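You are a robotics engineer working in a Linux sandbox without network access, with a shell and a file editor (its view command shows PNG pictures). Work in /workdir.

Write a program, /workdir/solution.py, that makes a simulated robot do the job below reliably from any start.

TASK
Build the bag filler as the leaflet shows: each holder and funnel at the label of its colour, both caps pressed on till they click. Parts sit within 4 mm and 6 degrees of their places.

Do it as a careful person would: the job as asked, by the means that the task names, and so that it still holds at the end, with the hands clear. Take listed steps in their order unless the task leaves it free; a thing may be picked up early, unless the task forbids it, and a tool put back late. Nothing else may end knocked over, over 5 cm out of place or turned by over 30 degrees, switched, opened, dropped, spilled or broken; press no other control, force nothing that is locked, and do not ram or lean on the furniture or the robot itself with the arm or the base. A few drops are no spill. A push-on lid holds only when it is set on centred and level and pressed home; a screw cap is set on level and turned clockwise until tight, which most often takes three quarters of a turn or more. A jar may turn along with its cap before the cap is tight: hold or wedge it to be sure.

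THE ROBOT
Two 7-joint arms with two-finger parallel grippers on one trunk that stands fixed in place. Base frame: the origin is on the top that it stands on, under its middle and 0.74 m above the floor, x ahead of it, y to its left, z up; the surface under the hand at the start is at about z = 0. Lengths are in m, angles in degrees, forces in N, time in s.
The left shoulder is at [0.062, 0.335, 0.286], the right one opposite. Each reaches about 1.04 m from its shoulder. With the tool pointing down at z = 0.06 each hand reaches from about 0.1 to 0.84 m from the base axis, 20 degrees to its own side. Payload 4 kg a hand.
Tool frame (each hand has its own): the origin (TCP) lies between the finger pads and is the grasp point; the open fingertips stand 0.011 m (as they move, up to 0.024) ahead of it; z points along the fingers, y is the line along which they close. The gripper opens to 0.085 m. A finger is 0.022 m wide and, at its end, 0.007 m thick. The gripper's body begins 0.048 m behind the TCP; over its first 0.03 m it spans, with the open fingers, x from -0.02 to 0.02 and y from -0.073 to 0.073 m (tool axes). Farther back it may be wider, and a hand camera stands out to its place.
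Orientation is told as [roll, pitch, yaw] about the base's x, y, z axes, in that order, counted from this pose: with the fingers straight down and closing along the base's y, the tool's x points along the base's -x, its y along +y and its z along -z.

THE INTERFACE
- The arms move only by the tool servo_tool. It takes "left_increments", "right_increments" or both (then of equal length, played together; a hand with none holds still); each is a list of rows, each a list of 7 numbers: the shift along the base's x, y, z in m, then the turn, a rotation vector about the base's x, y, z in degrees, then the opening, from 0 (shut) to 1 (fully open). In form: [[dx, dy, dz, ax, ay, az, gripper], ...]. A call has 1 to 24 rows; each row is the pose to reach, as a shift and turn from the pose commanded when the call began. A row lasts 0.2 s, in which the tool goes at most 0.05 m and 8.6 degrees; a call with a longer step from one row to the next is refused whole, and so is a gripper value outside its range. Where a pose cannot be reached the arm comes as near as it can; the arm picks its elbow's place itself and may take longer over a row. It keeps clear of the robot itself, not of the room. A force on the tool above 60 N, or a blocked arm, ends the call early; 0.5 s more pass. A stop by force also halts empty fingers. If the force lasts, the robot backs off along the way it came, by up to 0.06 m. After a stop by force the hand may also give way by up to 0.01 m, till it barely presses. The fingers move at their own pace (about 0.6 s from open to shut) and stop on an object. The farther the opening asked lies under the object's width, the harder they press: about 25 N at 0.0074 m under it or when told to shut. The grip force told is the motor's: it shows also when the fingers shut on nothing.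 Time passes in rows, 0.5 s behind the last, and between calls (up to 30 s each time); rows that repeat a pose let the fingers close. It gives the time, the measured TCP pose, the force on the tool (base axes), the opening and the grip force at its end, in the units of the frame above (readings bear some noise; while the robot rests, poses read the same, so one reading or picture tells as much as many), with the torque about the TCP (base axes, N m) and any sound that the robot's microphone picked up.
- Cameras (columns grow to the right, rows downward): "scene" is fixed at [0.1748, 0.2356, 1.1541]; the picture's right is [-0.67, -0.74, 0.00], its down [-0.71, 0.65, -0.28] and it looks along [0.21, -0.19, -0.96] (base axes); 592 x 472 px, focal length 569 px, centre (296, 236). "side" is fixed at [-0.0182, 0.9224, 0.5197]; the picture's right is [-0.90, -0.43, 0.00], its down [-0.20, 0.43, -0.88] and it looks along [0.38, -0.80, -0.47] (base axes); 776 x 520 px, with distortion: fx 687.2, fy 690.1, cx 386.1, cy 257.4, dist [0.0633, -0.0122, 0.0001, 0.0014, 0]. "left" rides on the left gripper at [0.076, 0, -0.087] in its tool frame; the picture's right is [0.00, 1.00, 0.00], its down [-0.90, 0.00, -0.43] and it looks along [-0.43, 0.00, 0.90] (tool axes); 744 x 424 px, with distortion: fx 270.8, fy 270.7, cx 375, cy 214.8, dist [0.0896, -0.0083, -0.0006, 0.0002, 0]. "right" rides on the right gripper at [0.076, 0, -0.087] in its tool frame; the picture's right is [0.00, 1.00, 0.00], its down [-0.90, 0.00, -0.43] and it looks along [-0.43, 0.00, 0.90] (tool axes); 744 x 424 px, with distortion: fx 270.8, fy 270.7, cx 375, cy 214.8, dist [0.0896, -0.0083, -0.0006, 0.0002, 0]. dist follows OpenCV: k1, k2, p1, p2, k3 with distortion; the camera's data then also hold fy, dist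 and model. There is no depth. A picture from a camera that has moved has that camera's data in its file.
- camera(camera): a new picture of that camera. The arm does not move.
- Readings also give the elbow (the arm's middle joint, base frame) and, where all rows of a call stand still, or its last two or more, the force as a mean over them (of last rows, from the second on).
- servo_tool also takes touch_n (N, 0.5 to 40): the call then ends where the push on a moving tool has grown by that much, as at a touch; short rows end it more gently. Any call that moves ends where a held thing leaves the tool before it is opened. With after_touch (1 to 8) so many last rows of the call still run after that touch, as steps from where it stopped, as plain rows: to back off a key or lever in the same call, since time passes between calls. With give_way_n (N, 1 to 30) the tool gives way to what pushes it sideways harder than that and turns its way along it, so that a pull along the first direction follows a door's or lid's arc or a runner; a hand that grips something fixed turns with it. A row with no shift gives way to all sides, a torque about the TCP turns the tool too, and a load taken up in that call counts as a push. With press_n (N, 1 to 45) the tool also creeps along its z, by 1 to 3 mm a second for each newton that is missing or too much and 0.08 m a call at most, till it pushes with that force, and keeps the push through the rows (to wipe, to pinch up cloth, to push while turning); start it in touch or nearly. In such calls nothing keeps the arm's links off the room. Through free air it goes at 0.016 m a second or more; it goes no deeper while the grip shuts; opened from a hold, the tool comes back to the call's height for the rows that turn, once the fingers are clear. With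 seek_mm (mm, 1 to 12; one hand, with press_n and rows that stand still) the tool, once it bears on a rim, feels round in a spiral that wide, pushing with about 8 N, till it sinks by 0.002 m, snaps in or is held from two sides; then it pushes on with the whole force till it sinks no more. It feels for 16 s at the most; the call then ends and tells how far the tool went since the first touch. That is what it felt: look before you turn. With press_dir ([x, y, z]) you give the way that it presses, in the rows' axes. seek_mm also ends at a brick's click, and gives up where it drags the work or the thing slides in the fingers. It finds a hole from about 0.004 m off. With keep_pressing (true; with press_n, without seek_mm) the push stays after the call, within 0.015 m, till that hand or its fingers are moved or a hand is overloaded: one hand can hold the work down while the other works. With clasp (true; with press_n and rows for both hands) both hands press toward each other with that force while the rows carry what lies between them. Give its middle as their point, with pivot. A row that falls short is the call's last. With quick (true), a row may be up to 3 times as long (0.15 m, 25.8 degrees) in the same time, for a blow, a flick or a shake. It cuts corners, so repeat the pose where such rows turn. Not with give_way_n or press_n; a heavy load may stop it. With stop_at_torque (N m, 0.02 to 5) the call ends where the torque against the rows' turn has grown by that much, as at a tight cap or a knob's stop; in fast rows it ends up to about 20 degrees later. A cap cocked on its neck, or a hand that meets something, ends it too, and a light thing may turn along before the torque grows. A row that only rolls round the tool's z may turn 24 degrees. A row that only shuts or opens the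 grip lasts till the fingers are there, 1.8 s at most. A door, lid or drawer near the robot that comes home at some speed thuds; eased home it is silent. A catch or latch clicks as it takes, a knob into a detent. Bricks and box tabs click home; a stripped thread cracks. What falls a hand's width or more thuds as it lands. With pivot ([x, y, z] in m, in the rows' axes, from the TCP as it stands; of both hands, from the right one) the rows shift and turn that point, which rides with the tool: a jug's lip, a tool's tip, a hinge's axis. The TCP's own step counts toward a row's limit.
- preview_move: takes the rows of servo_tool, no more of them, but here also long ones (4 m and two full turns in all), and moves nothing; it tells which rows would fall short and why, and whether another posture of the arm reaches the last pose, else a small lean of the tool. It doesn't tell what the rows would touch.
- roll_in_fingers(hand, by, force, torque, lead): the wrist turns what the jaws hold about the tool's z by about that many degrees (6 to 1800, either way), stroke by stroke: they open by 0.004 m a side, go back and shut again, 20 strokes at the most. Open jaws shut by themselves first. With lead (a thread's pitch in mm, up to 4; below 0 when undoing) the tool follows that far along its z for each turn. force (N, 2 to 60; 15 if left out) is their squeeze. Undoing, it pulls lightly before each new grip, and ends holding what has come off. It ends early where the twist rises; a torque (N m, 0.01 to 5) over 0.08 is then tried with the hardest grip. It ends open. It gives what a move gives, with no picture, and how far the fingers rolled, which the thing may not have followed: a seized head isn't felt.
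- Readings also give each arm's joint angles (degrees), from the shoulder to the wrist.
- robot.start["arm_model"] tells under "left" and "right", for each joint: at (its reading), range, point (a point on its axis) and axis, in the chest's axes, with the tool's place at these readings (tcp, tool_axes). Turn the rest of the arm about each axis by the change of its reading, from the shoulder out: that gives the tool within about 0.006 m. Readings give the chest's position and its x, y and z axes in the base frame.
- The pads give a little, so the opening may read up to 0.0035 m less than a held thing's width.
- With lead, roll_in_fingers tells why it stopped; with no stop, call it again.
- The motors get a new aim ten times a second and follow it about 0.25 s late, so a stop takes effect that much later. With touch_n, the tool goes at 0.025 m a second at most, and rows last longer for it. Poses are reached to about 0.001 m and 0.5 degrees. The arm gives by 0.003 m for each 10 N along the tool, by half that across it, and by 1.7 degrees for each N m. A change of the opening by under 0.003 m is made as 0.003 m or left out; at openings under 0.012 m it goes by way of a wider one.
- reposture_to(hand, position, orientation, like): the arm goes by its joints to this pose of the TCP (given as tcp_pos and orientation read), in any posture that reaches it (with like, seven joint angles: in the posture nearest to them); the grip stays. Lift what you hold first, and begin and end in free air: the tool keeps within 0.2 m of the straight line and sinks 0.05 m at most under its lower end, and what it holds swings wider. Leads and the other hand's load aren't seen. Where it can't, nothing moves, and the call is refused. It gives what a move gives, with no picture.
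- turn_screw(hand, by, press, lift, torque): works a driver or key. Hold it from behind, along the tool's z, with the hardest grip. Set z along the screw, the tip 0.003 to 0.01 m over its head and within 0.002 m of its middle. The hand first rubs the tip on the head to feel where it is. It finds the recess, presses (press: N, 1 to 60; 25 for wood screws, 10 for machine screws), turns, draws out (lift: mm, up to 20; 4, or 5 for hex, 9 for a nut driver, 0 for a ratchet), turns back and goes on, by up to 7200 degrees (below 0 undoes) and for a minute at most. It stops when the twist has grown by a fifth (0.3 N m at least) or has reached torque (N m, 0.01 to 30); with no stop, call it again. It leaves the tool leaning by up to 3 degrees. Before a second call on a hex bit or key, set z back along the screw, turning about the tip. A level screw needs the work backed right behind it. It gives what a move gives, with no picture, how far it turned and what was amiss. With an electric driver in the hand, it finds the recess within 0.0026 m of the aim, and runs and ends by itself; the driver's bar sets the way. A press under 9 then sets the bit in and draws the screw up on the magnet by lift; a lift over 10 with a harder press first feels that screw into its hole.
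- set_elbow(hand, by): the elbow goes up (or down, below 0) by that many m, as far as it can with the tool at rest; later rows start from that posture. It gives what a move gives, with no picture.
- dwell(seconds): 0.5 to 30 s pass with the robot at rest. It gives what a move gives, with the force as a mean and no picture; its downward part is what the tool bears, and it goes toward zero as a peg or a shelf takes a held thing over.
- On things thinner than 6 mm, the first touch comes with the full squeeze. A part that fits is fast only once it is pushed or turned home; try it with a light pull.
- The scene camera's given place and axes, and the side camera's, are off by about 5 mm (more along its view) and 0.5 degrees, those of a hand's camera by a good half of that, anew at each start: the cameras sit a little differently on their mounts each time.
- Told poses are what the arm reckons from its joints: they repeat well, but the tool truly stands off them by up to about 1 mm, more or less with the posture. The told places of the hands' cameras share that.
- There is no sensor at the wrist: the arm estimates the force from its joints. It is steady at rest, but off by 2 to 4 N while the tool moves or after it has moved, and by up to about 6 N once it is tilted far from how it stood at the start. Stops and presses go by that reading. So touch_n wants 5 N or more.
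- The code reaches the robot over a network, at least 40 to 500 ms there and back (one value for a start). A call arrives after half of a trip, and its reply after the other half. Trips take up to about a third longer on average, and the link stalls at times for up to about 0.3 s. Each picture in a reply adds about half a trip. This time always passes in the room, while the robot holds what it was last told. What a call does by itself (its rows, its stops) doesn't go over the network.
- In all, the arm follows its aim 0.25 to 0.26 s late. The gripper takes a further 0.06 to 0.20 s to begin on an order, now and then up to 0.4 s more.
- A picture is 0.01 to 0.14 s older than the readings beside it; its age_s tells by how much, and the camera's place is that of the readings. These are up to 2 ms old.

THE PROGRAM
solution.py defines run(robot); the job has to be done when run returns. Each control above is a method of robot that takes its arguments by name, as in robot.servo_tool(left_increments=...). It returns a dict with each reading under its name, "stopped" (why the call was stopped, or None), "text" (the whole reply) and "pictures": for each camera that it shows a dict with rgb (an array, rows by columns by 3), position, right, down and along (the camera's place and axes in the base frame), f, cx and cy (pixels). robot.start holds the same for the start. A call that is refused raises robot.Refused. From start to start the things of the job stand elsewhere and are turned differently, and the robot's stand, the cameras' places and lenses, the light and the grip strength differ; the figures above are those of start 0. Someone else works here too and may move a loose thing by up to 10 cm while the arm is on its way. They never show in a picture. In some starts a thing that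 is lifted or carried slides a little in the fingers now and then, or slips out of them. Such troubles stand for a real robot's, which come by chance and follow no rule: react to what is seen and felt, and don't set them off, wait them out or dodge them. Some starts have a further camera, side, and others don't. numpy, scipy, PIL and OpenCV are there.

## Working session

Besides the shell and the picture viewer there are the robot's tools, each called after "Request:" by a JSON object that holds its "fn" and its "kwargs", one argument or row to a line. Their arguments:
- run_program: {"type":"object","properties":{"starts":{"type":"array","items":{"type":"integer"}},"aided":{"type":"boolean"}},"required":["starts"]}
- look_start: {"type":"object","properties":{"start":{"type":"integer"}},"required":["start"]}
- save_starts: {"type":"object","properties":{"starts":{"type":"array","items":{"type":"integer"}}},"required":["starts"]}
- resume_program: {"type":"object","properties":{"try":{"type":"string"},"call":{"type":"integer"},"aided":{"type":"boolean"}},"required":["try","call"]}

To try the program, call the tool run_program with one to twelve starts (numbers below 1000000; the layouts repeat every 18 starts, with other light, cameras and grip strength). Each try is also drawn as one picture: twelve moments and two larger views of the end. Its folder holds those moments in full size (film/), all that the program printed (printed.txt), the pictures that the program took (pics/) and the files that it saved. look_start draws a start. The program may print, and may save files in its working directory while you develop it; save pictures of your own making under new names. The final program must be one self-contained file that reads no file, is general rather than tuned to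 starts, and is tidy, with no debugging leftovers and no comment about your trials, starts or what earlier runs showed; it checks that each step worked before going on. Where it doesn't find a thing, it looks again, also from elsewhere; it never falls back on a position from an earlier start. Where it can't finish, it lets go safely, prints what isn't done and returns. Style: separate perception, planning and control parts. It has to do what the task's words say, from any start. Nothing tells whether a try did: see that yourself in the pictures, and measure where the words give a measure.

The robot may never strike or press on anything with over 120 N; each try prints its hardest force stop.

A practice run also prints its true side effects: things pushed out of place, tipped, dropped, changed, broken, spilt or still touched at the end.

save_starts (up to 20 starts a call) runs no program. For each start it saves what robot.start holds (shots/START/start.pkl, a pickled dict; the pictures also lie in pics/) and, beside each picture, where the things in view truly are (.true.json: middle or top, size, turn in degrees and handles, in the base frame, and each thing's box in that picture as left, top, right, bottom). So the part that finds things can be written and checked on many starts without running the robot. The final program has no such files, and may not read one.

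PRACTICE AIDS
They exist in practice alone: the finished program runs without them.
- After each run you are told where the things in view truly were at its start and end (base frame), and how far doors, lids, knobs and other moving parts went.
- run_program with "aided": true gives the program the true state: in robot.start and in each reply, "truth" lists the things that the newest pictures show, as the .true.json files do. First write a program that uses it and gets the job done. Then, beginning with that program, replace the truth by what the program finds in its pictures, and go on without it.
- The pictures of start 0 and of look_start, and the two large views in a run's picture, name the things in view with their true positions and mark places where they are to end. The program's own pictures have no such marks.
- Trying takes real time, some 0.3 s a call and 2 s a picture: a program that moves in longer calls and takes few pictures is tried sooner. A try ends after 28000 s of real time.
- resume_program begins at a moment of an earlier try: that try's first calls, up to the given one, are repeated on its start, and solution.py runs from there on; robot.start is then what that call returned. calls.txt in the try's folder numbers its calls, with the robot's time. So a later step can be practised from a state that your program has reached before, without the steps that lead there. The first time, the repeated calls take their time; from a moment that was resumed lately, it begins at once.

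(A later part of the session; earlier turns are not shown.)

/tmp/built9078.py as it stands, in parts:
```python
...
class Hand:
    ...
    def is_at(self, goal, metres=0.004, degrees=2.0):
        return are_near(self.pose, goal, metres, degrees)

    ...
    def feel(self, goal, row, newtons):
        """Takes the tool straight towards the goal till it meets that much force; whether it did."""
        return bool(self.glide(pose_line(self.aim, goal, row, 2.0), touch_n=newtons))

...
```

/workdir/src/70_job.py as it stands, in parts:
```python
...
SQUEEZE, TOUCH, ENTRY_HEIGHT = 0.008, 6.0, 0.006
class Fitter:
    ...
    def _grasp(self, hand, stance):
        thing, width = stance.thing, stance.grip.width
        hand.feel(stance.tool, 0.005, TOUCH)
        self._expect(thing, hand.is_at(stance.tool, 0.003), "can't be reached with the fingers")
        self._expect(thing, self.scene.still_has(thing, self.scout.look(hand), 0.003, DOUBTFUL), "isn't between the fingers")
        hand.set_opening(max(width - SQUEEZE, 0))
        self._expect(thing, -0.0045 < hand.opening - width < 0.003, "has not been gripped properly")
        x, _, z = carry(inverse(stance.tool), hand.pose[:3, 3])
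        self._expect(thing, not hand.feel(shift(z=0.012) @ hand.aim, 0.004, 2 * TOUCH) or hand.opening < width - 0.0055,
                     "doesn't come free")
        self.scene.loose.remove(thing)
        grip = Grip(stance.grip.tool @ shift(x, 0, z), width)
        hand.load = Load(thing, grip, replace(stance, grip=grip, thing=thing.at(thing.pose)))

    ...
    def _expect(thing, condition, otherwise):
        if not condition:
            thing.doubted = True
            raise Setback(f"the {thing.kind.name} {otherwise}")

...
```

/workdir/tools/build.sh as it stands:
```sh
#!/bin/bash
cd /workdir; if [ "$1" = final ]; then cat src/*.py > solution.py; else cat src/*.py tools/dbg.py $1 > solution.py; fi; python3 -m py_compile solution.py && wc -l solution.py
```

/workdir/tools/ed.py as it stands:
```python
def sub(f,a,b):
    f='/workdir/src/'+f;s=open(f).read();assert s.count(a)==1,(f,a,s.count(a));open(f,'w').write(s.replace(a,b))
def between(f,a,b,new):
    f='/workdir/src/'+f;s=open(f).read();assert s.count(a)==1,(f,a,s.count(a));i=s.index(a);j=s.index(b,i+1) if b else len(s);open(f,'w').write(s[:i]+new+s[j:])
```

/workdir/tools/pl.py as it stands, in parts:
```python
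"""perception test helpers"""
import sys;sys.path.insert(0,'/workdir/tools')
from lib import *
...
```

```bash
cd /workdir && cat tools/dbg.py tools/drop.py tools/lg.sh; cat src/00_head.py src/12_things.py
```

```text
# ---------------- development hooks (not part of the final file)
import pickle,time,traceback,resource
_LOG=open('log.txt','w');_VIEWS=[];_S={'truth':[],'n':0,'job':None,'t0':time.time()}
def L(*a): print(*a,file=_LOG,flush=True)
def _mm(v): return np.round(np.asarray(v)*1000,1).tolist()
_KN={'filler base':BASE,'funnel deck':DECK,'locking cap':CAP,'upright':UPRIGHT,'stopper':STOPPER}
def _err(thing):
    c=[t for t in _S['truth'] if (_KN.get(t['name']) or {'holder':HOLDER,'funnel':FUNNEL}.get(t['name'].split()[-1])) is thing.kind]
    if not c: return ''
    t=min(c,key=lambda t:np.linalg.norm(thing.middle-t['centre']))
    return f"err{_mm(thing.middle-t['centre'])} tilt {angle_between(thing.pose[:3,2],Z):.1f}/{t['tilt']}"+(f" dyaw {(heading(thing.pose[:,0])-t['yaw']+90)%180-90:.1f}" if thing.kind.period else '')
_call=Link.call
def _logged(s,c,**a):
    t=s.readings['time'];_S['n']+=1;h=a.get('hand') or ('left' if 'left_increments' in a else 'right')
    try: o=_call(s,c,**a)
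    except s.robot.Refused as e: L('   REFUSED',c,str(e)[:200]);raise
    L('  ',_S['n'],c[:5],h[0],len(a.get(h+'_increments',[])),{k:v for k,v in a.items() if 'incr' not in k and k not in('hand','position','orientation','like')} or '',f"t{o['time']:.0f}",_mm(_S['hands'][h].pose[:3,3]),'F',o[h+'_force'],'w',round(o[h+'_grip_width']*1000,1),(o['stopped'] or '').split(': ',1)[-1].replace('the force on the tool changed by as much as was asked','TOUCH').split('; the comm')[0][:150],{k:v for k,v in o.items() if k not in _KEYS and 'allow' not in k and 'mean' not in k and 'stopped' not in k and 'so far' not in k} or '')
    return o
Link.call=_logged
def _look(s,hand):
    o=s.link.robot.camera(camera=hand.name);_S['n']+=1;_S['truth']=o.get('truth') or [];p=o['pictures'][hand.name]
    _VIEWS.append(dict(n=_S['n'],tag=traceback.extract_stack()[-2].name,hand=hand.name,pic={**p,'rgb':cv2.imencode('.png',np.asarray(p['rgb'],np.uint8))[1]},truth=o.get('truth'),w=hand.opening,tool=hand.pose,q={k:h.posture for k,h in s.hands.items()},errors=hand.calibration.errors.copy(),
        things=[(t.kind.name,t.pose.copy(),t.colour) for t in s.scene.things] if s.scene else [],load=hand.load and (hand.load.thing.kind.name,hand.pose@inverse(hand.load.grip.tool),hand.load.thing.colour)))
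    L('  ',_S['n'],'LOOK',hand.name[0],'view',len(_VIEWS)-1,_VIEWS[-1]['tag'])
    return hand.view(p)
Scout.look=_look
def _wrap(name):
    f=globals()[name]
    def g(thing,*a,**k):
        sc,seen=f(thing,*a,**k);L('     ',name,thing.kind.name,round(float(sc),2),'moved',_mm(seen.middle-thing.middle),round(apart(seen.pose,thing.pose)[1],1),_err(seen));return sc,seen
    globals()[name]=g
_wrap('followed')
_sih=seen_in_hand
def seen_in_hand(thing,view,downs):
    seen=_sih(thing,view,downs);L('      inhand',thing.kind.name,round(float(support(seen,[view])),2),'moved',_mm(seen.middle-thing.middle),round(apart(seen.pose,thing.pose)[1],1),_err(seen));return seen
_nt=next_move
def next_move(scene,chance=None):
    t0=time.process_time();tr=_nt(scene,chance)
    if isinstance(tr,Shove): L('PLAN call',_S['n'],'SHOVE',tr.thing.kind.name,tr.thing.middle.round(3),tr.hand,'tilt %.0f'%tilts_of(tr.start),_mm((tr.end-tr.start)[:2,3]),'cpu %.0f'%(time.process_time()-t0))
    elif tr: a,b=tr.taking,tr.setting;L('PLAN call',_S['n'],tr.thing.colour,tr.thing.kind.name,tr.thing.middle.round(3),'->',tr.slot.name if tr.slot else b.thing.middle.round(3),a.hand,'grip',GRIPS[a.thing.kind].index(a.grip)//24,f"tilts {tilts_of(a.tool):.0f}/{tilts_of(b.tool):.0f} cpu {time.process_time()-t0:.0f} MB {resource.getrusage(0).ru_maxrss//1024} real {time.time()-_S['t0']:.0f}")
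    return tr
_si=Setback.__init__
def _si2(s,r,place=None): _si(s,r,place);L('SETBACK',r)
Setback.__init__=_si2
_run=run
def run(robot):
    global _KEYS
    _KEYS=set(robot.start)
    try: _run(robot)
    finally:
        pickle.dump(_VIEWS,open('views.pkl','wb'));print('calls',_S['n'],'views',len(_VIEWS),'cpu',round(time.process_time()),'real',round(time.time()-_S['t0']),'MB',resource.getrusage(0).ru_maxrss//1024)
_idf=Scene.identify
def _idf2(s,thing,views):
    t0=time.process_time();_idf(s,thing,views);r=thing in s.loose;L('IDENT',thing.kind.name,r,len(views),'views',thing.middle.round(3),'sup %.2f'%support(thing,views,s.others(thing)),_err(thing),'cpu %.0f'%(time.process_time()-t0));return r
Scene.identify=_idf2
_rev=Scene.revise
def _rev2(s,views,anyhow=True):
    t0=time.process_time();old=list(s.things);_rev(s,views,anyhow)
    L('REVISE',len(views),'views cpu %.0f'%(time.process_time()-t0),'gone',[t.kind.name for t in old if t not in s.things],'new',[(t.kind.name,t.middle.round(3).tolist(),round(float(support(t,nearest_views(views,t.middle,6),s.others(t))),2),_err(t),t.doubted) for t in s.things if t not in old and (len(old)>4 or t.doubted)][:4],'missing',[k.name for k,_ in s.missing()])
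Scene.revise=_rev2

_low=Space.lowered
def _low2(s,start,route):
    r=_low(s,start,route);f=lambda q:(s.arm.chain(q)[0][:,2,3]*1000).round()
    L('      lowered mean z %.0f -> %.0f'%(f(route).mean(),f(r).mean()),len(route),len(r));return r
Space.lowered=_low2
_notice=Scene.notice
def _notice2(s,view,but=None):
    r=_notice(s,view,but)
    if r: L('NOTICE',[(t.kind.name,t.middle.round(3).tolist(),_err(t)) for t in s.things if t.doubted and t is not but])
    return r
Scene.notice=_notice2

_sci=Scout.__init__
def _sci2(s,robot): _sci(s,robot);_S['hands']=s.hands
Scout.__init__=_sci2
_sa=Scene.seen_about
def _sa2(s,part,views):
    seen=_sa(s,part,views);m,d=misfit(seen,part.pose);L('REVIEW',part.kind.name,'%.1f/%.0f sup %.2f'%(m*1e3,d,support(seen,nearest_views(views,part.middle,6),s.others(part))),_err(seen));return seen
Scene.seen_about=_sa2

# ---------------- practice hook: lets go of the load on purpose, to exercise the recovery
_DROP={'rng':None,'load':None,'at':None,'done':Counter(),'moved':0.0}
_DROP_P={HOLDER:0.3,UPRIGHT:0.5,DECK:DECK_P,CAP:0.4,FUNNEL:0.35,STOPPER:0.35}
_servo=Hand.servo
def _servo2(s,poses,**o):
    D=_DROP
    if D['rng'] is None: D['rng']=np.random.default_rng(int(abs(s.pose[0,3])*1e5)+SALT+int(s.link.robot.start['pictures']['left']['rgb'].sum())%1000)
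    if s.load and not o:
        if D['load'] is not s.load:
            k=s.load.thing.kind;D['load']=s.load;D['moved']=0.0;far=np.linalg.norm((s.load.origin.thing.middle-_JOB[0].scene.base.middle)[:2])
            D['at']=D['rng'].uniform(0.03,far+(0.2 if k is DECK else 0.05)) if D['rng'].uniform()<_DROP_P[k] and D['done'][k]<(1 if k is DECK else 2) else None
        if D['at']:
            gone=D['moved']+np.cumsum([apart(a,b)[0] for a,b in itertools.pairwise([s.aim,*poses])]);D['moved']=gone[-1]
            if gone[-1]>D['at']:
                i=min(int(np.argmax(gone>D['at'])),20);poses=list(poses[:i+3]);poses+=poses[-1:]*(i+3-len(poses));D['at']=None;D['done'][s.load.thing.kind]+=1
                steps=[step_between(s.aim,p) for p in poses];g=s.asked_opening/FULL_OPENING
                rows=[[*st[:3].tolist(),*np.degrees(st[3:]).tolist(),g if j<i else min(1,(s.load.grip.width+0.008)/FULL_OPENING)] for j,st in enumerate(steps)]
                load,s.load=s.load,None;s._call('servo_tool',inverse(s.calibration.drift(s.posture))@poses[-1],**{s.name+'_increments':rows});_servo(s,[s.aim]*3)
                L('DROPPED',load.thing.kind.name,_mm(s.pose[:3,3]));s.load=load;return _servo(s,[s.aim]*2)
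    return _servo(s,poses,**o)
Hand.servo=_servo2
_JOB=[];_sinit=Scout.__init__
def _sinit2(s,robot): _JOB.append(s);_sinit(s,robot)
Scout.__init__=_sinit2
#!/bin/bash
# condensed log of the setbacks of a run: lg.sh 019_start3
grep "SHOVE\|SETBACK\|IDENT\|REVISE\|NOTICE\|DROPPED\|PLAN.*-> \[" /workdir/runs/$1/log.txt | tail -n +${2:-2} | sed 's/ MB [0-9]* real [0-9]*//; s/np.True_/T/g; s/np.False_/F/g; s/ views//; s/gone \[\] //; s/missing \[\]//; s/new \[\] //' | grep -v "^REVISE [0-9]* cpu [0-9]* $" | cut -c1-${3:-170}
"""Builds the bag filler: holders, uprights, deck, caps, funnels and stoppers, in the leaflet's order.

The file has five parts: geometry, the models of the things, perception (pictures -> poses),
planning (poses -> grasps and arm paths) and control (the moves, their checks and the job itself).
Lengths are in m, angles in degrees, and a pose is a 4 x 4 matrix in the robot's base frame.
"""
import contextlib
import itertools
from collections import Counter
from dataclasses import dataclass, replace
from functools import cache, cached_property, partial
from operator import attrgetter, itemgetter

import cv2
import numpy as np
from scipy import ndimage
from scipy.linalg import block_diag
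from scipy.spatial.transform import Rotation
from scipy.special import softmax

# ======================================================================================================
# Geometry
# ======================================================================================================

X, Y, Z = np.eye(3)


def shift(x=0.0, y=0.0, z=0.0):
    pose = np.eye(4)
    pose[:3, 3] = x, y, z
    return pose


def turn(axis, degrees):
    pose = np.eye(4)
    pose[:3, :3] = Rotation.from_rotvec(np.asarray(axis, float) * np.radians(degrees)).as_matrix()
    return pose


def frame(x_axis, y_axis, z_axis, origin):
    pose = np.eye(4)
    pose[:3] = np.column_stack([x_axis, y_axis, z_axis, origin])
    return pose


def inverse(pose):
    result = np.eye(4)
    result[:3, :3] = pose[:3, :3].T
    result[:3, 3] = -pose[:3, :3].T @ pose[:3, 3]
    return result


def carry(pose, points):
    """Points given in the pose's frame, in the frame outside."""
    return np.asarray(points) @ pose[:3, :3].T + pose[:3, 3]


def unit(vectors):
    return vectors / np.maximum(np.linalg.norm(vectors, axis=-1, keepdims=True), 1e-12)


def nudged(pose, step):
    """The pose shifted by step[:3] and turned about its own origin by step[3:] (radians, outer axes)."""
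    result = pose.copy()
    result[:3, :3] = Rotation.from_rotvec(step[3:]).as_matrix() @ pose[:3, :3]
    result[:3, 3] += step[:3]
    return result


def step_between(start, end):
    """The step for which nudged(start, step) is end."""
    return np.r_[end[:3, 3] - start[:3, 3], Rotation.from_matrix(end[:3, :3] @ start[:3, :3].T).as_rotvec()]


def angle_between(a, b):
    return np.degrees(np.arccos(np.clip(unit(a) @ unit(b), -1, 1)))


def apart(a, b):
    """How far two poses lie apart, in m and in degrees."""
    step = step_between(a, b)
    return np.linalg.norm(step[:3]), np.degrees(np.linalg.norm(step[3:]))


def are_near(a, b, metres, degrees):
    return bool(np.all(np.less(apart(a, b), (metres, degrees))))


def levelled(pose):
    """The pose with its z upright."""
    return nudged(pose, np.r_[0, 0, 0, unit(np.cross(pose[:3, 2], Z)) * np.radians(angle_between(pose[:3, 2], Z))])


def heading(direction):
    return np.degrees(np.arctan2(direction[1], direction[0]))


def level_direction(degrees):
    return np.array([np.cos(np.radians(degrees)), np.sin(np.radians(degrees)), 0.0])


def square_of_shifts(first, second, reach, step):
    steps = np.arange(-reach, reach + step / 2, step)
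    return (steps[:, None, None] * first + steps[:, None] * second).reshape(-1, 3)


def cube_of_shifts(reach, step):
    return np.array(list(itertools.product(np.arange(-reach, reach + step / 2, step), repeat=3)))


@dataclass
class Solid:
    """A box with rounded upright corners; with corners as large as it is wide, a cylinder."""
    pose: np.ndarray
    half: tuple
    corner: float = 0.0

    def moved(self, pose):
        return Solid(pose @ self.pose, self.half, self.corner)


def box(xs, ys, zs):
    spans = np.array([xs, ys, zs], float)
    return Solid(shift(*spans.mean(1)), tuple(np.ptp(spans, axis=1) / 2))


def cylinder(radius, zs, x=0.0, y=0.0):
    return Solid(shift(x, y, np.mean(zs)), (radius, radius, np.ptp(zs) / 2), radius)


def distance_to(solids, points, reach=0.12):
    """Signed distance from each point to the nearest solid; at most reach."""
    flat = points.reshape(-1, 3)
    nearest = np.full(len(flat), reach)
    low, high = flat.min(0, initial=9) - reach, flat.max(0, initial=-9) + reach
    for solid in solids:
        axes, middle = solid.pose[:3, :3], solid.pose[:3, 3]
        extent = np.abs(axes) @ solid.half
        if (middle + extent < low).any() or (middle - extent > high).any():
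            continue
        x, y, z = np.abs(axes.T @ (flat - middle).T) - np.array(solid.half)[:, None]
        x, y = x + solid.corner, y + solid.corner
        side = np.hypot(np.maximum(x, 0), np.maximum(y, 0)) + np.minimum(np.maximum(x, y), 0) - solid.corner
        gap = np.hypot(np.maximum(side, 0), np.maximum(z, 0)) + np.minimum(np.maximum(side, z), 0)
        np.minimum(nearest, gap, out=nearest)
    return nearest.reshape(points.shape[:-1])



# ======================================================================================================
# Models: the things of the job (sizes in mm, each about the middle of its underside)
# ======================================================================================================

COLOURS = ("red", "yellow", "green")
STATIONS, ENDS = (-80, 0, 80), (-138, 138)
BOARD_TOP = 0.008


@dataclass(eq=False)
class Kind:
    """A kind of thing. It looks the same again after period degrees about its own axis, where 0 means round.
    Tips are the ways it can rest, upright first; seen_at are heights at which it then shows its material.
    Flips are the turns about its y axis after which it has much the same outline; its mouth, a patch of
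    points over its open end, tells them apart."""
    name: str
    shape: Shape
    period: int
    tips: tuple = (np.eye(4),)
    seen_at: tuple = ()
    flips: tuple = ()
    mouth: np.ndarray = None

    @property
    def may_lean(self):
        return self.shape.high[2] < 0.06


LABELS = [slab(66, 22, (26, 26), x=x, y=-36) for x in STATIONS]
BASE = Kind("base", Shape(
    [slab(320, 104, (2, 26), 5)],
    [slab(53.5, 37.5, (18, 26), x=x) for x in STATIONS] + [slab(12.7, 40.8, (2, 26), x=x) for x in ENDS],
    LABELS, spacing=0.002), 360)
HOLDER = Kind("holder", Shape(
    [Loft([(0, 23.7, 15.8, 1.3), (2, 25.7, 17.85, 3.3), (51.4, 25.7, 17.85, 3.3), (52, 25.1, 17.25, 2.7)])],
    [slab(46.4, 30.7, (3, 52), 2.8)]),
    180, (np.eye(4), turn(X, 90), turn(Y, 90), turn(X, 180)), (0.035, 0.02), (90, 180, 270),
    square_of_shifts(1.5 * X, Y, 0.0154, 0.0022) + 0.052 * Z)
UPRIGHT = Kind("upright", Shape(
    [Loft([(0, 4.6, 18.6, 0), (1.5, 5.85, 19.8, 0), (20, 5.85, 19.8, 0), (20, 5.85, 28.6, 0), (117.8, 5.85, 28.6, 0)]),
     turned_loft([(117.8, 4.85), (137.5, 4.85), (140, 3.5)])]),
    180, (np.eye(4), turn(Y, 90), turn(X, 90)), (0.08, 0.015))
DECK = Kind("deck", Shape(
    [slab(308, 58, (0, 10), 6)],
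    [turned_loft([(0, 18.7), (10, 18.7)], x) for x in STATIONS] + [turned_loft([(0, 5.6), (10, 5.6)], x) for x in ENDS],
    spacing=0.002), 180)
CAP = Kind("cap", Shape(
    [turned_loft([(0, 11.3), (16.7, 11.3), (18, 9.2), (19, 5.8)])], [turned_loft([(0, 5.2), (13, 5.2)])],
    spacing=0.001), 0, (np.eye(4), turn(Y, 88), turn(Y, 180)), (0.016, 0.034), (180,),
    square_of_shifts(X, Y, 0.006, 0.001))
FUNNEL = Kind("funnel", Shape(
    [turned_loft([(0, 14), (30.5, 14), (36, 18), (43.9, 18), (43.9, 23), (65.7, 29), (83.6, 29)])],
    [turned_loft([(0, 10.8), (44, 10.8), (47, 12.4), (47, 19.6), (66, 25.8), (83.6, 26.4)])]),
    0, (np.eye(4), turn(Y, 77), turn(Y, 180)), (0.07, 0.03))
STOPPER = Kind("stopper", Shape(
    [turned_loft([(0, 7.4), (4, 10.2), (16, 10.2), (16, 15.5), (18, 15.5), (23.5, 4), (58, 4), (58, 7), (60, 8.9),
                  (77, 8.9), (78, 8)])], spacing=0.001),
    0, (np.eye(4), turn(Y, 96.5), turn(Y, 180)), (0.078, 0.025, 0.012))
FUNNEL_BOARD = Kind("funnel board", Shape(
    [slab(270, 320, (0, 8))] + [turned_loft([(8, 15), (20, 15)], x, -12) for x in (-88, 0, 88)]
    + [turned_loft([(8, 9.5), (25, 9.5)], x, 95) for x in (-88, 0, 88)],
    [turned_loft([(8, 11), (20, 11)], x, -12) for x in (-88, 0, 88)], spacing=0.003), 360)
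FRAME_BOARD = Kind("frame board", Shape(
    [slab(270, 320, (0, 8))] + [slab(6, 36, (8, 22), x=x + side, y=70) for x in (-95, -20) for side in (-9.5, 9.5)]
    + [slab(72, 8, (8, 16), x=85, y=y) for y in (-115, 115)], spacing=0.003), 360)
BOARDS = FUNNEL_BOARD, FRAME_BOARD
LEAFLET = Kind("leaflet", Shape([slab(420, 324, (0, 4))], spacing=0.004), 360, (turn(X, 54),))
```

```bash
cd /workdir && grep -n -B6 -A3 "can't be reached" runs/021_start25/log.txt | cut -c1-200; grep -c TOUCH runs/021_start*/log.txt
```

```text
549-   439 servo l 9  t1099 [446.7, -178.1, 161.4] F [-1.7, 0.3, -0.7] w 42.3  
550-   440 servo l 2  t1101 [446.6, -178.1, 161.0] F [-1.7, 0.4, -0.7] w 78.3  
551-   441 LOOK l view 96 take
552-      followed funnel 0.72 moved [0.4, 0.3, -0.0] 0.1 err[1.1, 0.1, -0.2] tilt 0.1/0
553-   442 servo l 2  t1103 [446.6, -178.2, 162.4] F [-0.9, 0.8, -2.8] w 78.3  
554-   443 servo l 16 {'touch_n': 6.0} t1106 [446.9, -178.1, 97.5] F [0.4, 1.5, -2.4] w 78.3 TOUCH 
555:SETBACK the funnel can't be reached with the fingers
556-   444 servo l 2  t1108 [446.9, -178.1, 97.8] F [0.4, 1.4, -2.2] w 78.3  
557-   445 servo l 6 {'touch_n': 12.0} t1110 [447.0, -178.2, 117.8] F [-0.1, 0.2, -1.2] w 78.3  
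558-   446 servo l 4  t1111 [447.6, -178.1, 167.3] F [-0.1, -0.2, 1.1] w 78.3  
--
598-   483 servo l 7  t1205 [446.6, -178.0, 161.1] F [0.6, 2.3, 1.0] w 78.3  
599-   484 servo l 2  t1207 [446.5, -178.0, 161.6] F [0.6, 2.2, 1.1] w 78.3  
600-   485 LOOK l view 101 take
601-      followed funnel 0.71 moved [0.8, 0.2, -0.0] 0.0 err[1.1, 0.1, -0.2] tilt 0.0/0
602-   486 servo l 2  t1209 [447.1, -178.3, 161.5] F [0.0, 3.4, 0.4] w 78.3  
603-   487 servo l 15 {'touch_n': 6.0} t1211 [447.1, -178.1, 135.5] F [-0.2, -1.2, -1.4] w 78.3 TOUCH 
604:SETBACK the funnel can't be reached with the fingers
605-   488 servo l 2  t1212 [447.2, -178.1, 135.5] F [-0.1, -1.3, -1.3] w 78.3  
606-   489 servo l 5 {'touch_n': 12.0} t1214 [447.1, -178.2, 155.5] F [0.1, 0.4, -0.4] w 78.3  
607-   490 servo l 4  t1216 [447.1, -178.3, 205.4] F [1.6, 0.7, -0.5] w 78.3  
runs/021_start21/log.txt:17
runs/021_start22/log.txt:16
runs/021_start23/log.txt:20
runs/021_start24/log.txt:16
runs/021_start25/log.txt:19
runs/021_start31/log.txt:18
```

```bash
cd /workdir && cat src/50_plan.py
```

```text
# ======================================================================================================
# Planning: grasps and transfers
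# ======================================================================================================

PARKED = {"left": np.array([-60.0, -12, 0, 124, 0, 68, 0]), "right": np.array([-15.0, -12, 0, 124, 0, 68, 0])}
SIDE_PADDING, LEAST_GAP, TRAVEL_GAP = 0.0018, 0.0012, 0.018
FINGER_ROOMS = (0.01, 0.006, 0.0035)
MOST_TILT, TILT_UNIT = 68, 20


@dataclass(eq=False)
class Grip:
    """The tool's pose in the frame of the thing that it holds, the thing's width there, and how poor a hold it is."""
    tool: np.ndarray
    width: float
    cost: float = 0.0


def grips_about(point, width, bites, cost=0.0, turned=np.eye(4)):
    """Grips from all round the y axis through a point, the fingertips so far past it (mm; the best first)."""
    return [Grip(shift(*np.divide(point, 1000)) @ turned @ turn(Y, pitch) @ TOOL_DOWN
                 @ shift(z=bite / 1000 - fingertip_lead(width / 1000)), width / 1000, cost + 0.4 * rank)
            for rank, bite in enumerate(bites) for pitch in range(-165, 181, 15)]


GRIPS = {
    HOLDER: grips_about((0, 0, 26), 36, (-4, -10, -15)) + grips_about((0, 0, 26), 52, (-4, -8), 0.2, turn(Z, 90)),
    UPRIGHT: grips_about((0, 0, 105), 12, (8,), 0, turn(Z, 90)) + grips_about((0, 0, 70), 12, (8,), 1, turn(Z, 90))
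    + [grip for z in (100, 72, 45) for grip in grips_about((0, 0, z), 58, (8, 3.5, 0.5, -2), 1.6 - z / 100)],
    DECK: [grip for x in (0, 20, -20, 40, -40) for grip in grips_about((x, 0, 5), 58, (9, 3.5, 1, -1), abs(x) / 30)],
    CAP: grips_about((0, 0, 9), 22.6, (6.5, 4.5, 2.5)) + grips_about((0, 0, 11), 22.6, (2, 0), 1.5)
    + grips_about((0, 0, 9.5), 19, (7, 3), 1.5, turn(X, 90)),
    FUNNEL: grips_about((0, 0, 75), 58, (11, 6)) + grips_about((0, 0, 72), 58, (2, -1), 1)
    + grips_about((0, 0, 18), 28, (9,), 1),
    STOPPER: grips_about((0, 0, 68.5), 17.8, (8.5, 4)) + grips_about((0, 0, 64), 17.8, (2, 0, -2), 0.8)
    + grips_about((0, 0, 17), 31, (6,), 1.5),
}
PRESS_RUN = 0.008
FINGERTIPS_OVER_CAP = Grip(shift(z=CAP.shape.high[2] + PRESS_RUN + fingertip_lead(0)) @ TOOL_DOWN, 0.0)
POKES = np.array([turn(Z, yaw) @ turn(Y, tilt) @ turn(Z, roll) @ TOOL_DOWN @ shift(z=0.002 - fingertip_lead(0))
                  for tilt in (0, 20, 40, 55) for roll in (0, 90, 180, 270)[:4 if tilt else 1] for yaw in range(0, 360, 30)])
SLOT_TILTS = {HOLDER: 50, UPRIGHT: 62, DECK: 35, CAP: 68, FUNNEL: 62, STOPPER: 62}


@cache
def close_solids(kind):
    """Solids that wrap a thing closely, in its own frame."""
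    if kind is LEAFLET:
        return [box((-0.222, 0.222), (-0.168, 0.168), (-0.1, 0.009))]
    solids = []
    for body in kind.shape.bodies:
        for low, high in itertools.pairwise(body.rings):
            layers = np.linspace(low, high, int(abs(high[1] - low[1]) / 0.0045) + 2) if high[0] > low[0] else []
            for a, b in itertools.pairwise(layers):
                half_x, half_y, corner = np.maximum(a, b)[1:] + SIDE_PADDING
                solids.append(Solid(shift(*body.middle[:2], (a[0] + b[0]) / 2), (half_x, half_y, (b[0] - a[0]) / 2), corner))
    return solids


@cache
def rough_solids(kind):
    """One solid round the whole thing."""
    if kind is LEAFLET:
        return close_solids(kind)
    half = (kind.shape.high - kind.shape.low) / 2
    return [Solid(shift(*kind.shape.middle), tuple(half), 0 if kind.period else half[0])]


def solids_of(things, wrap):
    return [solid.moved(thing.pose) for thing in things for solid in wrap(thing.kind)]


def load_spheres(load):
    """Spheres on the skin of a held thing, in the tool frame."""
    points = load.thing.shape.points
    points = points[np.unique(np.round(points / 0.014), axis=0, return_index=True)[1]]
    return np.insert(carry(inverse(load.grip.tool), points), 3, 0.003, axis=1)


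@cache
def working_spheres(opening):
    """The gripper for work at close quarters: exact at the fingertips, with some allowance farther back."""
    return np.vstack([finger_corners(opening), finger_spheres(opening), hand_spheres(opening) + [0, 0, 0, 0.002]])


def tilts_of(tools):
    return np.degrees(np.arccos(np.clip(-tools[..., 2, 2], -1, 1)))


@dataclass(eq=False)
class Stance:
    """How a hand takes or sets a thing. Empty, it comes from or goes to its hover; loaded, it rises or sinks."""
    hand: str
    grip: Grip
    thing: Thing
    spin: np.ndarray
    cost: float
    opening: float = 0.0
    back: np.ndarray = None
    rise: float = 0.0

    @property
    def tool(self):
        return self.thing.pose @ self.spin @ self.grip.tool

    @property
    def hover(self):
        return shift(*self.back) @ self.tool

    @property
    def above(self):
        return shift(z=self.rise) @ self.tool


@dataclass
class Transfer:
    """One thing, taken and set down in one grip: into a slot or, without one, at a free spot."""
    thing: Thing
    taking: Stance
    setting: Stance
    slot: Slot = None


@dataclass
class Shove:
    """A push with the shut fingertips that slides a thing out of a tight place: the tool's poses, one after another."""
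    hand: str
    thing: Thing
    hover: np.ndarray
    start: np.ndarray
    end: np.ndarray


class Planner:
    """Plans for one arm at a time, the other being parked."""

    def __init__(self, scene, without=(), chance=None):
        self.room, self.chance = scene.room, chance
        self.arms = {hand: Kinematics(hand) for hand in HANDS}
        self.things = things = [thing for thing in scene.things if thing not in without]
        self.loose = solids_of([thing for thing in scene.loose if thing not in without], close_solids)
        self.close = self.room.solids + [arm.column for arm in self.arms.values()] + solids_of(things, close_solids)
        rough = self.room.solids + solids_of(things, rough_solids)
        self.spaces = {hand: Space(self.arms[hand], rough + self.arms[idle].solids(PARKED[idle]), gripper_spheres(0))
                       for hand, idle in itertools.permutations(HANDS)}

    def _drafts(self, hand, thing, grip, most_tilt):
        """The stances in which the closed gripper is clear and the wrist within reach; the cheapest first."""
        turns = spins(thing.kind)
        tools = thing.pose @ turns @ grip.tool
        to_wrist = tools[:, :3, 3] - WRIST_TO_TCP * tools[:, :3, 2] - self.arms[hand].shoulder
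        spans, tilts = np.linalg.norm(to_wrist, axis=1), tilts_of(tools)
        chosen = np.flatnonzero((tilts < most_tilt) & (spans > 0.235) & (spans < 0.73))
        if not len(chosen):
            return []
        tools, spheres = tools[chosen], working_spheres(grip.width)
        gaps = distance_to(self.close, spheres_at(tools, spheres), 0.06) - spheres[:, 3]
        sight = np.linspace((0.015, 0, 0), CAMERA_MOUNT[:3, 3] - 0.08 * Z, 8)
        costs = (tilts[chosen] / TILT_UNIT + 2 * ramp(spans[chosen], 0.66, 0.73) + 0.5 * ramp(spans[chosen], 0.28, 0.235)
                 + 0.3 * (1 - (unit(to_wrist[chosen] * [1, 1, 0]) * tools[:, :3, 0]).sum(1))
                 + ramp(gaps[:, spheres[:, 2] < fingertip_lead(grip.width) - 0.015].min(1), 0.025, 0)
                 + (distance_to(self.close, spheres_at(tools, sight), 0.01).min(1) < 0))
        if self.chance:
            costs += self.chance.uniform(0, 1.5, len(costs))
        return [Stance(hand, grip, thing, turns[chosen[index]], costs[index])
                for index in np.argsort(costs) if gaps[index].min() > LEAST_GAP]

    @staticmethod
    def _way_out(poses, spheres, close, rough, load=np.zeros((0, 4))):
        """The index of the first of the poses, from the fifth on, that is in free air or, by a wall, as free as any,
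        and how tight it is there, from 0 to 1. The index is None if the way is barred."""
        gaps = np.minimum(sphere_gaps(rough, poses, np.vstack([spheres, load]))[4:], TRAVEL_GAP + 0.003)
        end = 4 + np.argmax(gaps > gaps.max() - 0.001)
        passable = gaps.max() > -0.012 and sphere_gaps(close, poses[:end + 1], spheres).min() > LEAST_GAP
        return end if passable else None, ramp(gaps.max(), TRAVEL_GAP, 0.005)

    def _completed(self, stance):
        """The stance with its opening and its ways in and out; None if there are none or the arm can't go them."""
        tool, grip, thing, distances = stance.tool, stance.grip, stance.thing, np.arange(0, 0.2, 0.01)
        space = self.spaces[stance.hand]
        close, rough = self.close + solids_of([thing], close_solids), space.solids + solids_of([thing], rough_solids)
        ways = (-tool[:3, 2], Z, unit(Z + unit((space.arm.shoulder - thing.middle) * [1, 1, 0])))
        for rank, (way, room) in enumerate(itertools.product(ways, FINGER_ROOMS)):
            opening = min(grip.width + 2 * room, FULL_OPENING)
            spheres = working_spheres(opening)
            if sphere_gaps(self.close, [tool], spheres[spheres[:, 3] > 0.004])[0] < room / 3 and room > FINGER_ROOMS[-1]:
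                continue
            back, cramped = self._way_out([shift(*distance * way) @ tool for distance in distances], spheres, close, rough)
            if back and cramped < 1:
                break
        else:
            return None
        rise, tight = self._way_out([shift(z=distance) @ tool for distance in distances], working_spheres(grip.width),
                                    self.close, space.solids, load_spheres(stance))
        if not rise:
            return None
        stance = replace(stance, cost=stance.cost + 0.25 * rank + 3 * (cramped + tight), opening=opening,
                         back=max(distances[back], 0.07) * way, rise=distances[rise])
        return stance if len(space.postures(stance.hover, [tool, stance.above, tool])) else None

    def _best(self, drafts, most_cost=np.inf):
        best = None
        for draft in drafts:
            if draft.cost >= (best.cost if best else most_cost):
                break
            best = min(filter(None, (best, self._completed(draft))), key=attrgetter("cost"), default=None)
        return best

    def setting(self, hand, grip, goal, most_tilt=MOST_TILT):
        """The stance in which the hand sets what it holds at the goal; None if there is none."""
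        return self._best(self._drafts(hand, goal, grip, most_tilt))

    def _can_rise(self, thing):
        """Whether the thing can be lifted straight up, or lowered so, without catching on another."""
        path = carry(thing.pose, thing.shape.points[::4]) + np.arange(0, 0.16, 0.003)[:, None, None] * Z
        for other in self.things:
            if distance_to(solids_of([other], rough_solids), path[1::3], 0.01).min() < 0.01:
                depths = other.shape.depth(carry(inverse(other.pose), path)).max(1)
                if depths.max() > max(depths[0] + 0.001, -0.0015):
                    return False
        return True

    def transfer(self, thing, goal, most_tilt=MOST_TILT, hands=HANDS):
        """The cheapest pair of stances that takes the thing to the goal in one grip; None if there is none."""
        def bound(grip):
            return grip.cost + sum(tilts_of(end.pose @ spins(end.kind) @ grip.tool).min() for end in (thing, goal)) / TILT_UNIT

        occupied = distance_to(self.loose, carry(goal.pose, goal.shape.points)).min() < 0
        if occupied or not self._can_rise(goal) or not self._can_rise(thing):
            return None
        best, least = None, np.inf
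        for grip, hand in itertools.product(sorted(GRIPS[thing.kind], key=bound), hands):
            settings = bound(grip) < least - 0.3 and self._drafts(hand, goal, grip, most_tilt)
            takings = settings and self._drafts(hand, thing, grip, MOST_TILT)
            taking = takings and self._best(takings, least - grip.cost - settings[0].cost)
            setting = taking and self._best(settings, least - grip.cost - taking.cost)
            if setting:
                best, least = Transfer(thing, taking, setting), grip.cost + taking.cost + setting.cost
        return best

    def _openness(self, spots, hand):
        """How well the hand could work at each of the spots."""
        return (np.minimum(distance_to(self.close, spots + 0.05 * Z), 0.04) + distance_to(self.close, spots + 0.12 * Z)
                - 0.3 * np.abs(np.linalg.norm((spots - self.arms[hand].shoulder)[:, :2], axis=1) - 0.38))

    def free_spots(self, thing, hand, shunned, count=3):
        """Places on the table or a board where the thing has room, well within the hand's reach; the best first."""
        spots = np.vstack([ground_grid(TABLE_XS[::4], TABLE_YS[::4], z).reshape(-1, 3) for z in (0, BOARD_TOP)])
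        reaches = np.linalg.norm((spots - self.arms[hand].shoulder)[:, :2], axis=1)
        spots = spots[self.room.has_table_at(spots) & (spots[:, 0] > 0.12) & (np.abs(reaches - 0.43) < 0.2)]
        spots = spots[np.linalg.norm(spots - shunned, axis=1) > 0.2] if shunned is not None else spots
        radius = np.ptp(thing.shape.corners, axis=0).max() / 2 + 0.012
        patch = square_of_shifts(X, Y, radius, radius / 3)
        patches = spots[:, None] + patch[np.linalg.norm(patch, axis=1) < 1.1 * radius]
        spots = spots[(distance_to(self.close, patches + 0.003 * Z).min(1) > 0.002)
                      & (distance_to(self.close, patches - 0.003 * Z).max(1) < 0)]
        merits = self._openness(spots, hand) - 0.05 * np.linalg.norm(spots - thing.middle, axis=1)
        chosen = []
        for spot in spots[np.argsort(-merits)]:
            if len(chosen) < count and all(np.linalg.norm(spot - other) > 0.08 for other in chosen):
                chosen.append(spot)
        return chosen

    def rests(self, thing, hand, shunned=None):
        """The thing at free spots, with several headings: standing at first, then lying."""
        spots = self.free_spots(thing, hand, shunned)
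        for tip, spot in itertools.product(thing.kind.tips[:2], spots):
            for yaw in range(0, (thing.kind.period or 1) if tip[2, 2] > 0.9 else 360, 45):
                yield thing.at(shift(*spot) @ turn(Z, yaw) @ thing.shape.resting(tip))

    def asides(self, thing, shunned=None):
        """Transfers of the thing to free spots."""
        for hand in sorted(HANDS, key=lambda hand: np.linalg.norm(self.arms[hand].shoulder - thing.middle)):
            if self._can_rise(thing) and any(self._best(self._drafts(hand, thing, grip, MOST_TILT)) for grip in GRIPS[thing.kind]):
                yield from filter(None, (self.transfer(thing, rest, hands=[hand]) for rest in self.rests(thing, hand, shunned)))

    def towards(self, thing, goal, stops):
        """The first transfer of a way that takes the thing into its slot, at the goal, with so many stops between."""
        if not stops:
            return self.transfer(thing, goal, SLOT_TILTS[thing.kind])
        firsts = itertools.islice(self.asides(thing), 30 if stops == 1 else 3)
        return next((first for first in firsts if self.towards(first.setting.thing, goal, stops - 1)), None)

    def _slides(self, thing, hand):
        """Level shifts of the thing that nothing bars; first those that take it to the most open places."""
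        skin = carry(thing.pose, thing.shape.points[::9]) + 0.002 * Z
        least = min(distance_to(self.close, skin).min(), 0) - 0.002
        slides = []
        for way in map(level_direction, range(0, 360, 15)):
            steps = np.arange(0.01, 0.125, 0.01)[:, None] * way
            free = (distance_to(self.close, skin + steps[:, None]).min(1) > least) & self.room.has_table_at(thing.middle + 2 * steps)
            slides += list(steps[np.logical_and.accumulate(free)][1::3])
        ends = np.reshape(slides, (-1, 3)) + thing.middle * [1, 1, 0]
        merits = self._openness(ends, hand) + 2 * distance_to(self.close, ends + 0.02 * Z, 0.02)
        if self.chance:
            merits += self.chance.uniform(0, 0.03, len(merits))
        return [slides[index] for index in np.argsort(-merits)]

    def shoves(self, thing):
        """Pushes that slide the thing to where it has more room."""
        spheres, own = working_spheres(0), solids_of([thing], close_solids)
        core = carry(thing.pose, thing.shape.core)
        aims = [thing.middle, *core[np.argsort(-np.linalg.norm(core - thing.middle, axis=1))[[0, 4, 8]]]]
        hands = sorted(HANDS, key=lambda hand: np.linalg.norm(self.arms[hand].shoulder - thing.middle))
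        for slide, aim in itertools.product(self._slides(thing, hands[0]), aims):
            tools = shift(*aim[:2], max(aim[2], thing.middle[2])) @ POKES
            tools = tools[sphere_gaps(self.close, tools, spheres) > LEAST_GAP]
            for tool in tools:
                backs = [shift(*-distance * unit(slide)) @ tool for distance in np.arange(0.01, 0.11, 0.003)]
                start = backs[np.argmax(sphere_gaps(own, backs, spheres) > 0.002)]
                hover, end = start @ shift(z=-0.09), shift(*slide + 0.005 * unit(slide)) @ start
                if sphere_gaps(self.close, pose_line(start, end, 0.005, 2), spheres).min() > LEAST_GAP \
                        and sphere_gaps(self.close + own, pose_line(hover, start, 0.005, 2), spheres).min() > LEAST_GAP:
                    yield from (Shove(hand, thing, hover, start, end) for hand in hands
                                if len(self.spaces[hand].postures(hover, [start, end, start])))


def next_move(scene, chance=None):
    """A transfer of a part into an open slot, else on its way there; else a move that gives a part more room."""
    pairs = sorted(scene.next_parts(), key=lambda pair: (
        pair[0].pose[2, 2] < 0.99, np.linalg.norm(pair[0].middle - scene.part_in(pair[1]).middle)))
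    if chance:
        chance.shuffle(pairs)
    for stops, (thing, slot) in itertools.product(range(3), pairs):
        transfer = Planner(scene, [thing], chance).towards(thing, scene.goal(slot), stops)
        if transfer:
            return transfer if stops else replace(transfer, slot=slot)
    for thing, slot in pairs:
        neighbours = sorted((other for other in scene.loose if 0 < np.linalg.norm(other.middle - thing.middle) < 0.2),
                            key=lambda other: np.linalg.norm(other.middle - thing.middle))
        clearings = (move for other in neighbours for move in Planner(scene, [other], chance).asides(other, thing.middle))
        shoves, cleared = Planner(scene, [thing], chance).shoves(thing), Planner(scene, [thing, *neighbours], chance)
        crowded = neighbours and any(cleared.towards(thing, scene.goal(slot), stops) for stops in range(2))
        for move in itertools.chain(*(clearings, shoves)[::1 if crowded else -1]):
            return move
    return None


def other_hand(hand):
    return HANDS[hand == "left"]


def viewpoints(target, distances, bearing):
    """Tool poses from which the hand's camera sees the target, from about that bearing; the best first."""
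    sight = carry(CAMERA_MOUNT @ turn(X, 10), Z) - CAMERA_MOUNT[:3, 3]
    choices = sorted(itertools.product(distances, (0, 20, -20, 40, -40), (10, 0, 25, -15)),
                     key=lambda choice: 300 * choice[0] + abs(choice[1]) + abs(choice[2] - 10))
    return [shift(*target) @ turn(Z, bearing + 180 + aside) @ turn(Y, -lean) @ TOOL_DOWN
            @ shift(*-(CAMERA_MOUNT[:3, 3] + distance * sight)) for distance, aside, lean in choices]
```

```bash
cd /workdir && export OMP_NUM_THREADS=1 && python3 - <<'E'
import sys;sys.path.insert(0,'/workdir/tools')
from ed import *
sub('70_job.py',"""        hand.feel(stance.tool, 0.005, TOUCH)
        self._expect(thing, hand.is_at(stance.tool, 0.003)""","""        if hand.feel(stance.tool, 0.005, TOUCH):
            hand.feel(stance.tool, 0.005, 1.5 * TOUCH)
        self._expect(thing, hand.is_at(stance.tool, 0.003)""")
E
tools/build.sh
```

```text
2772 solution.py
```

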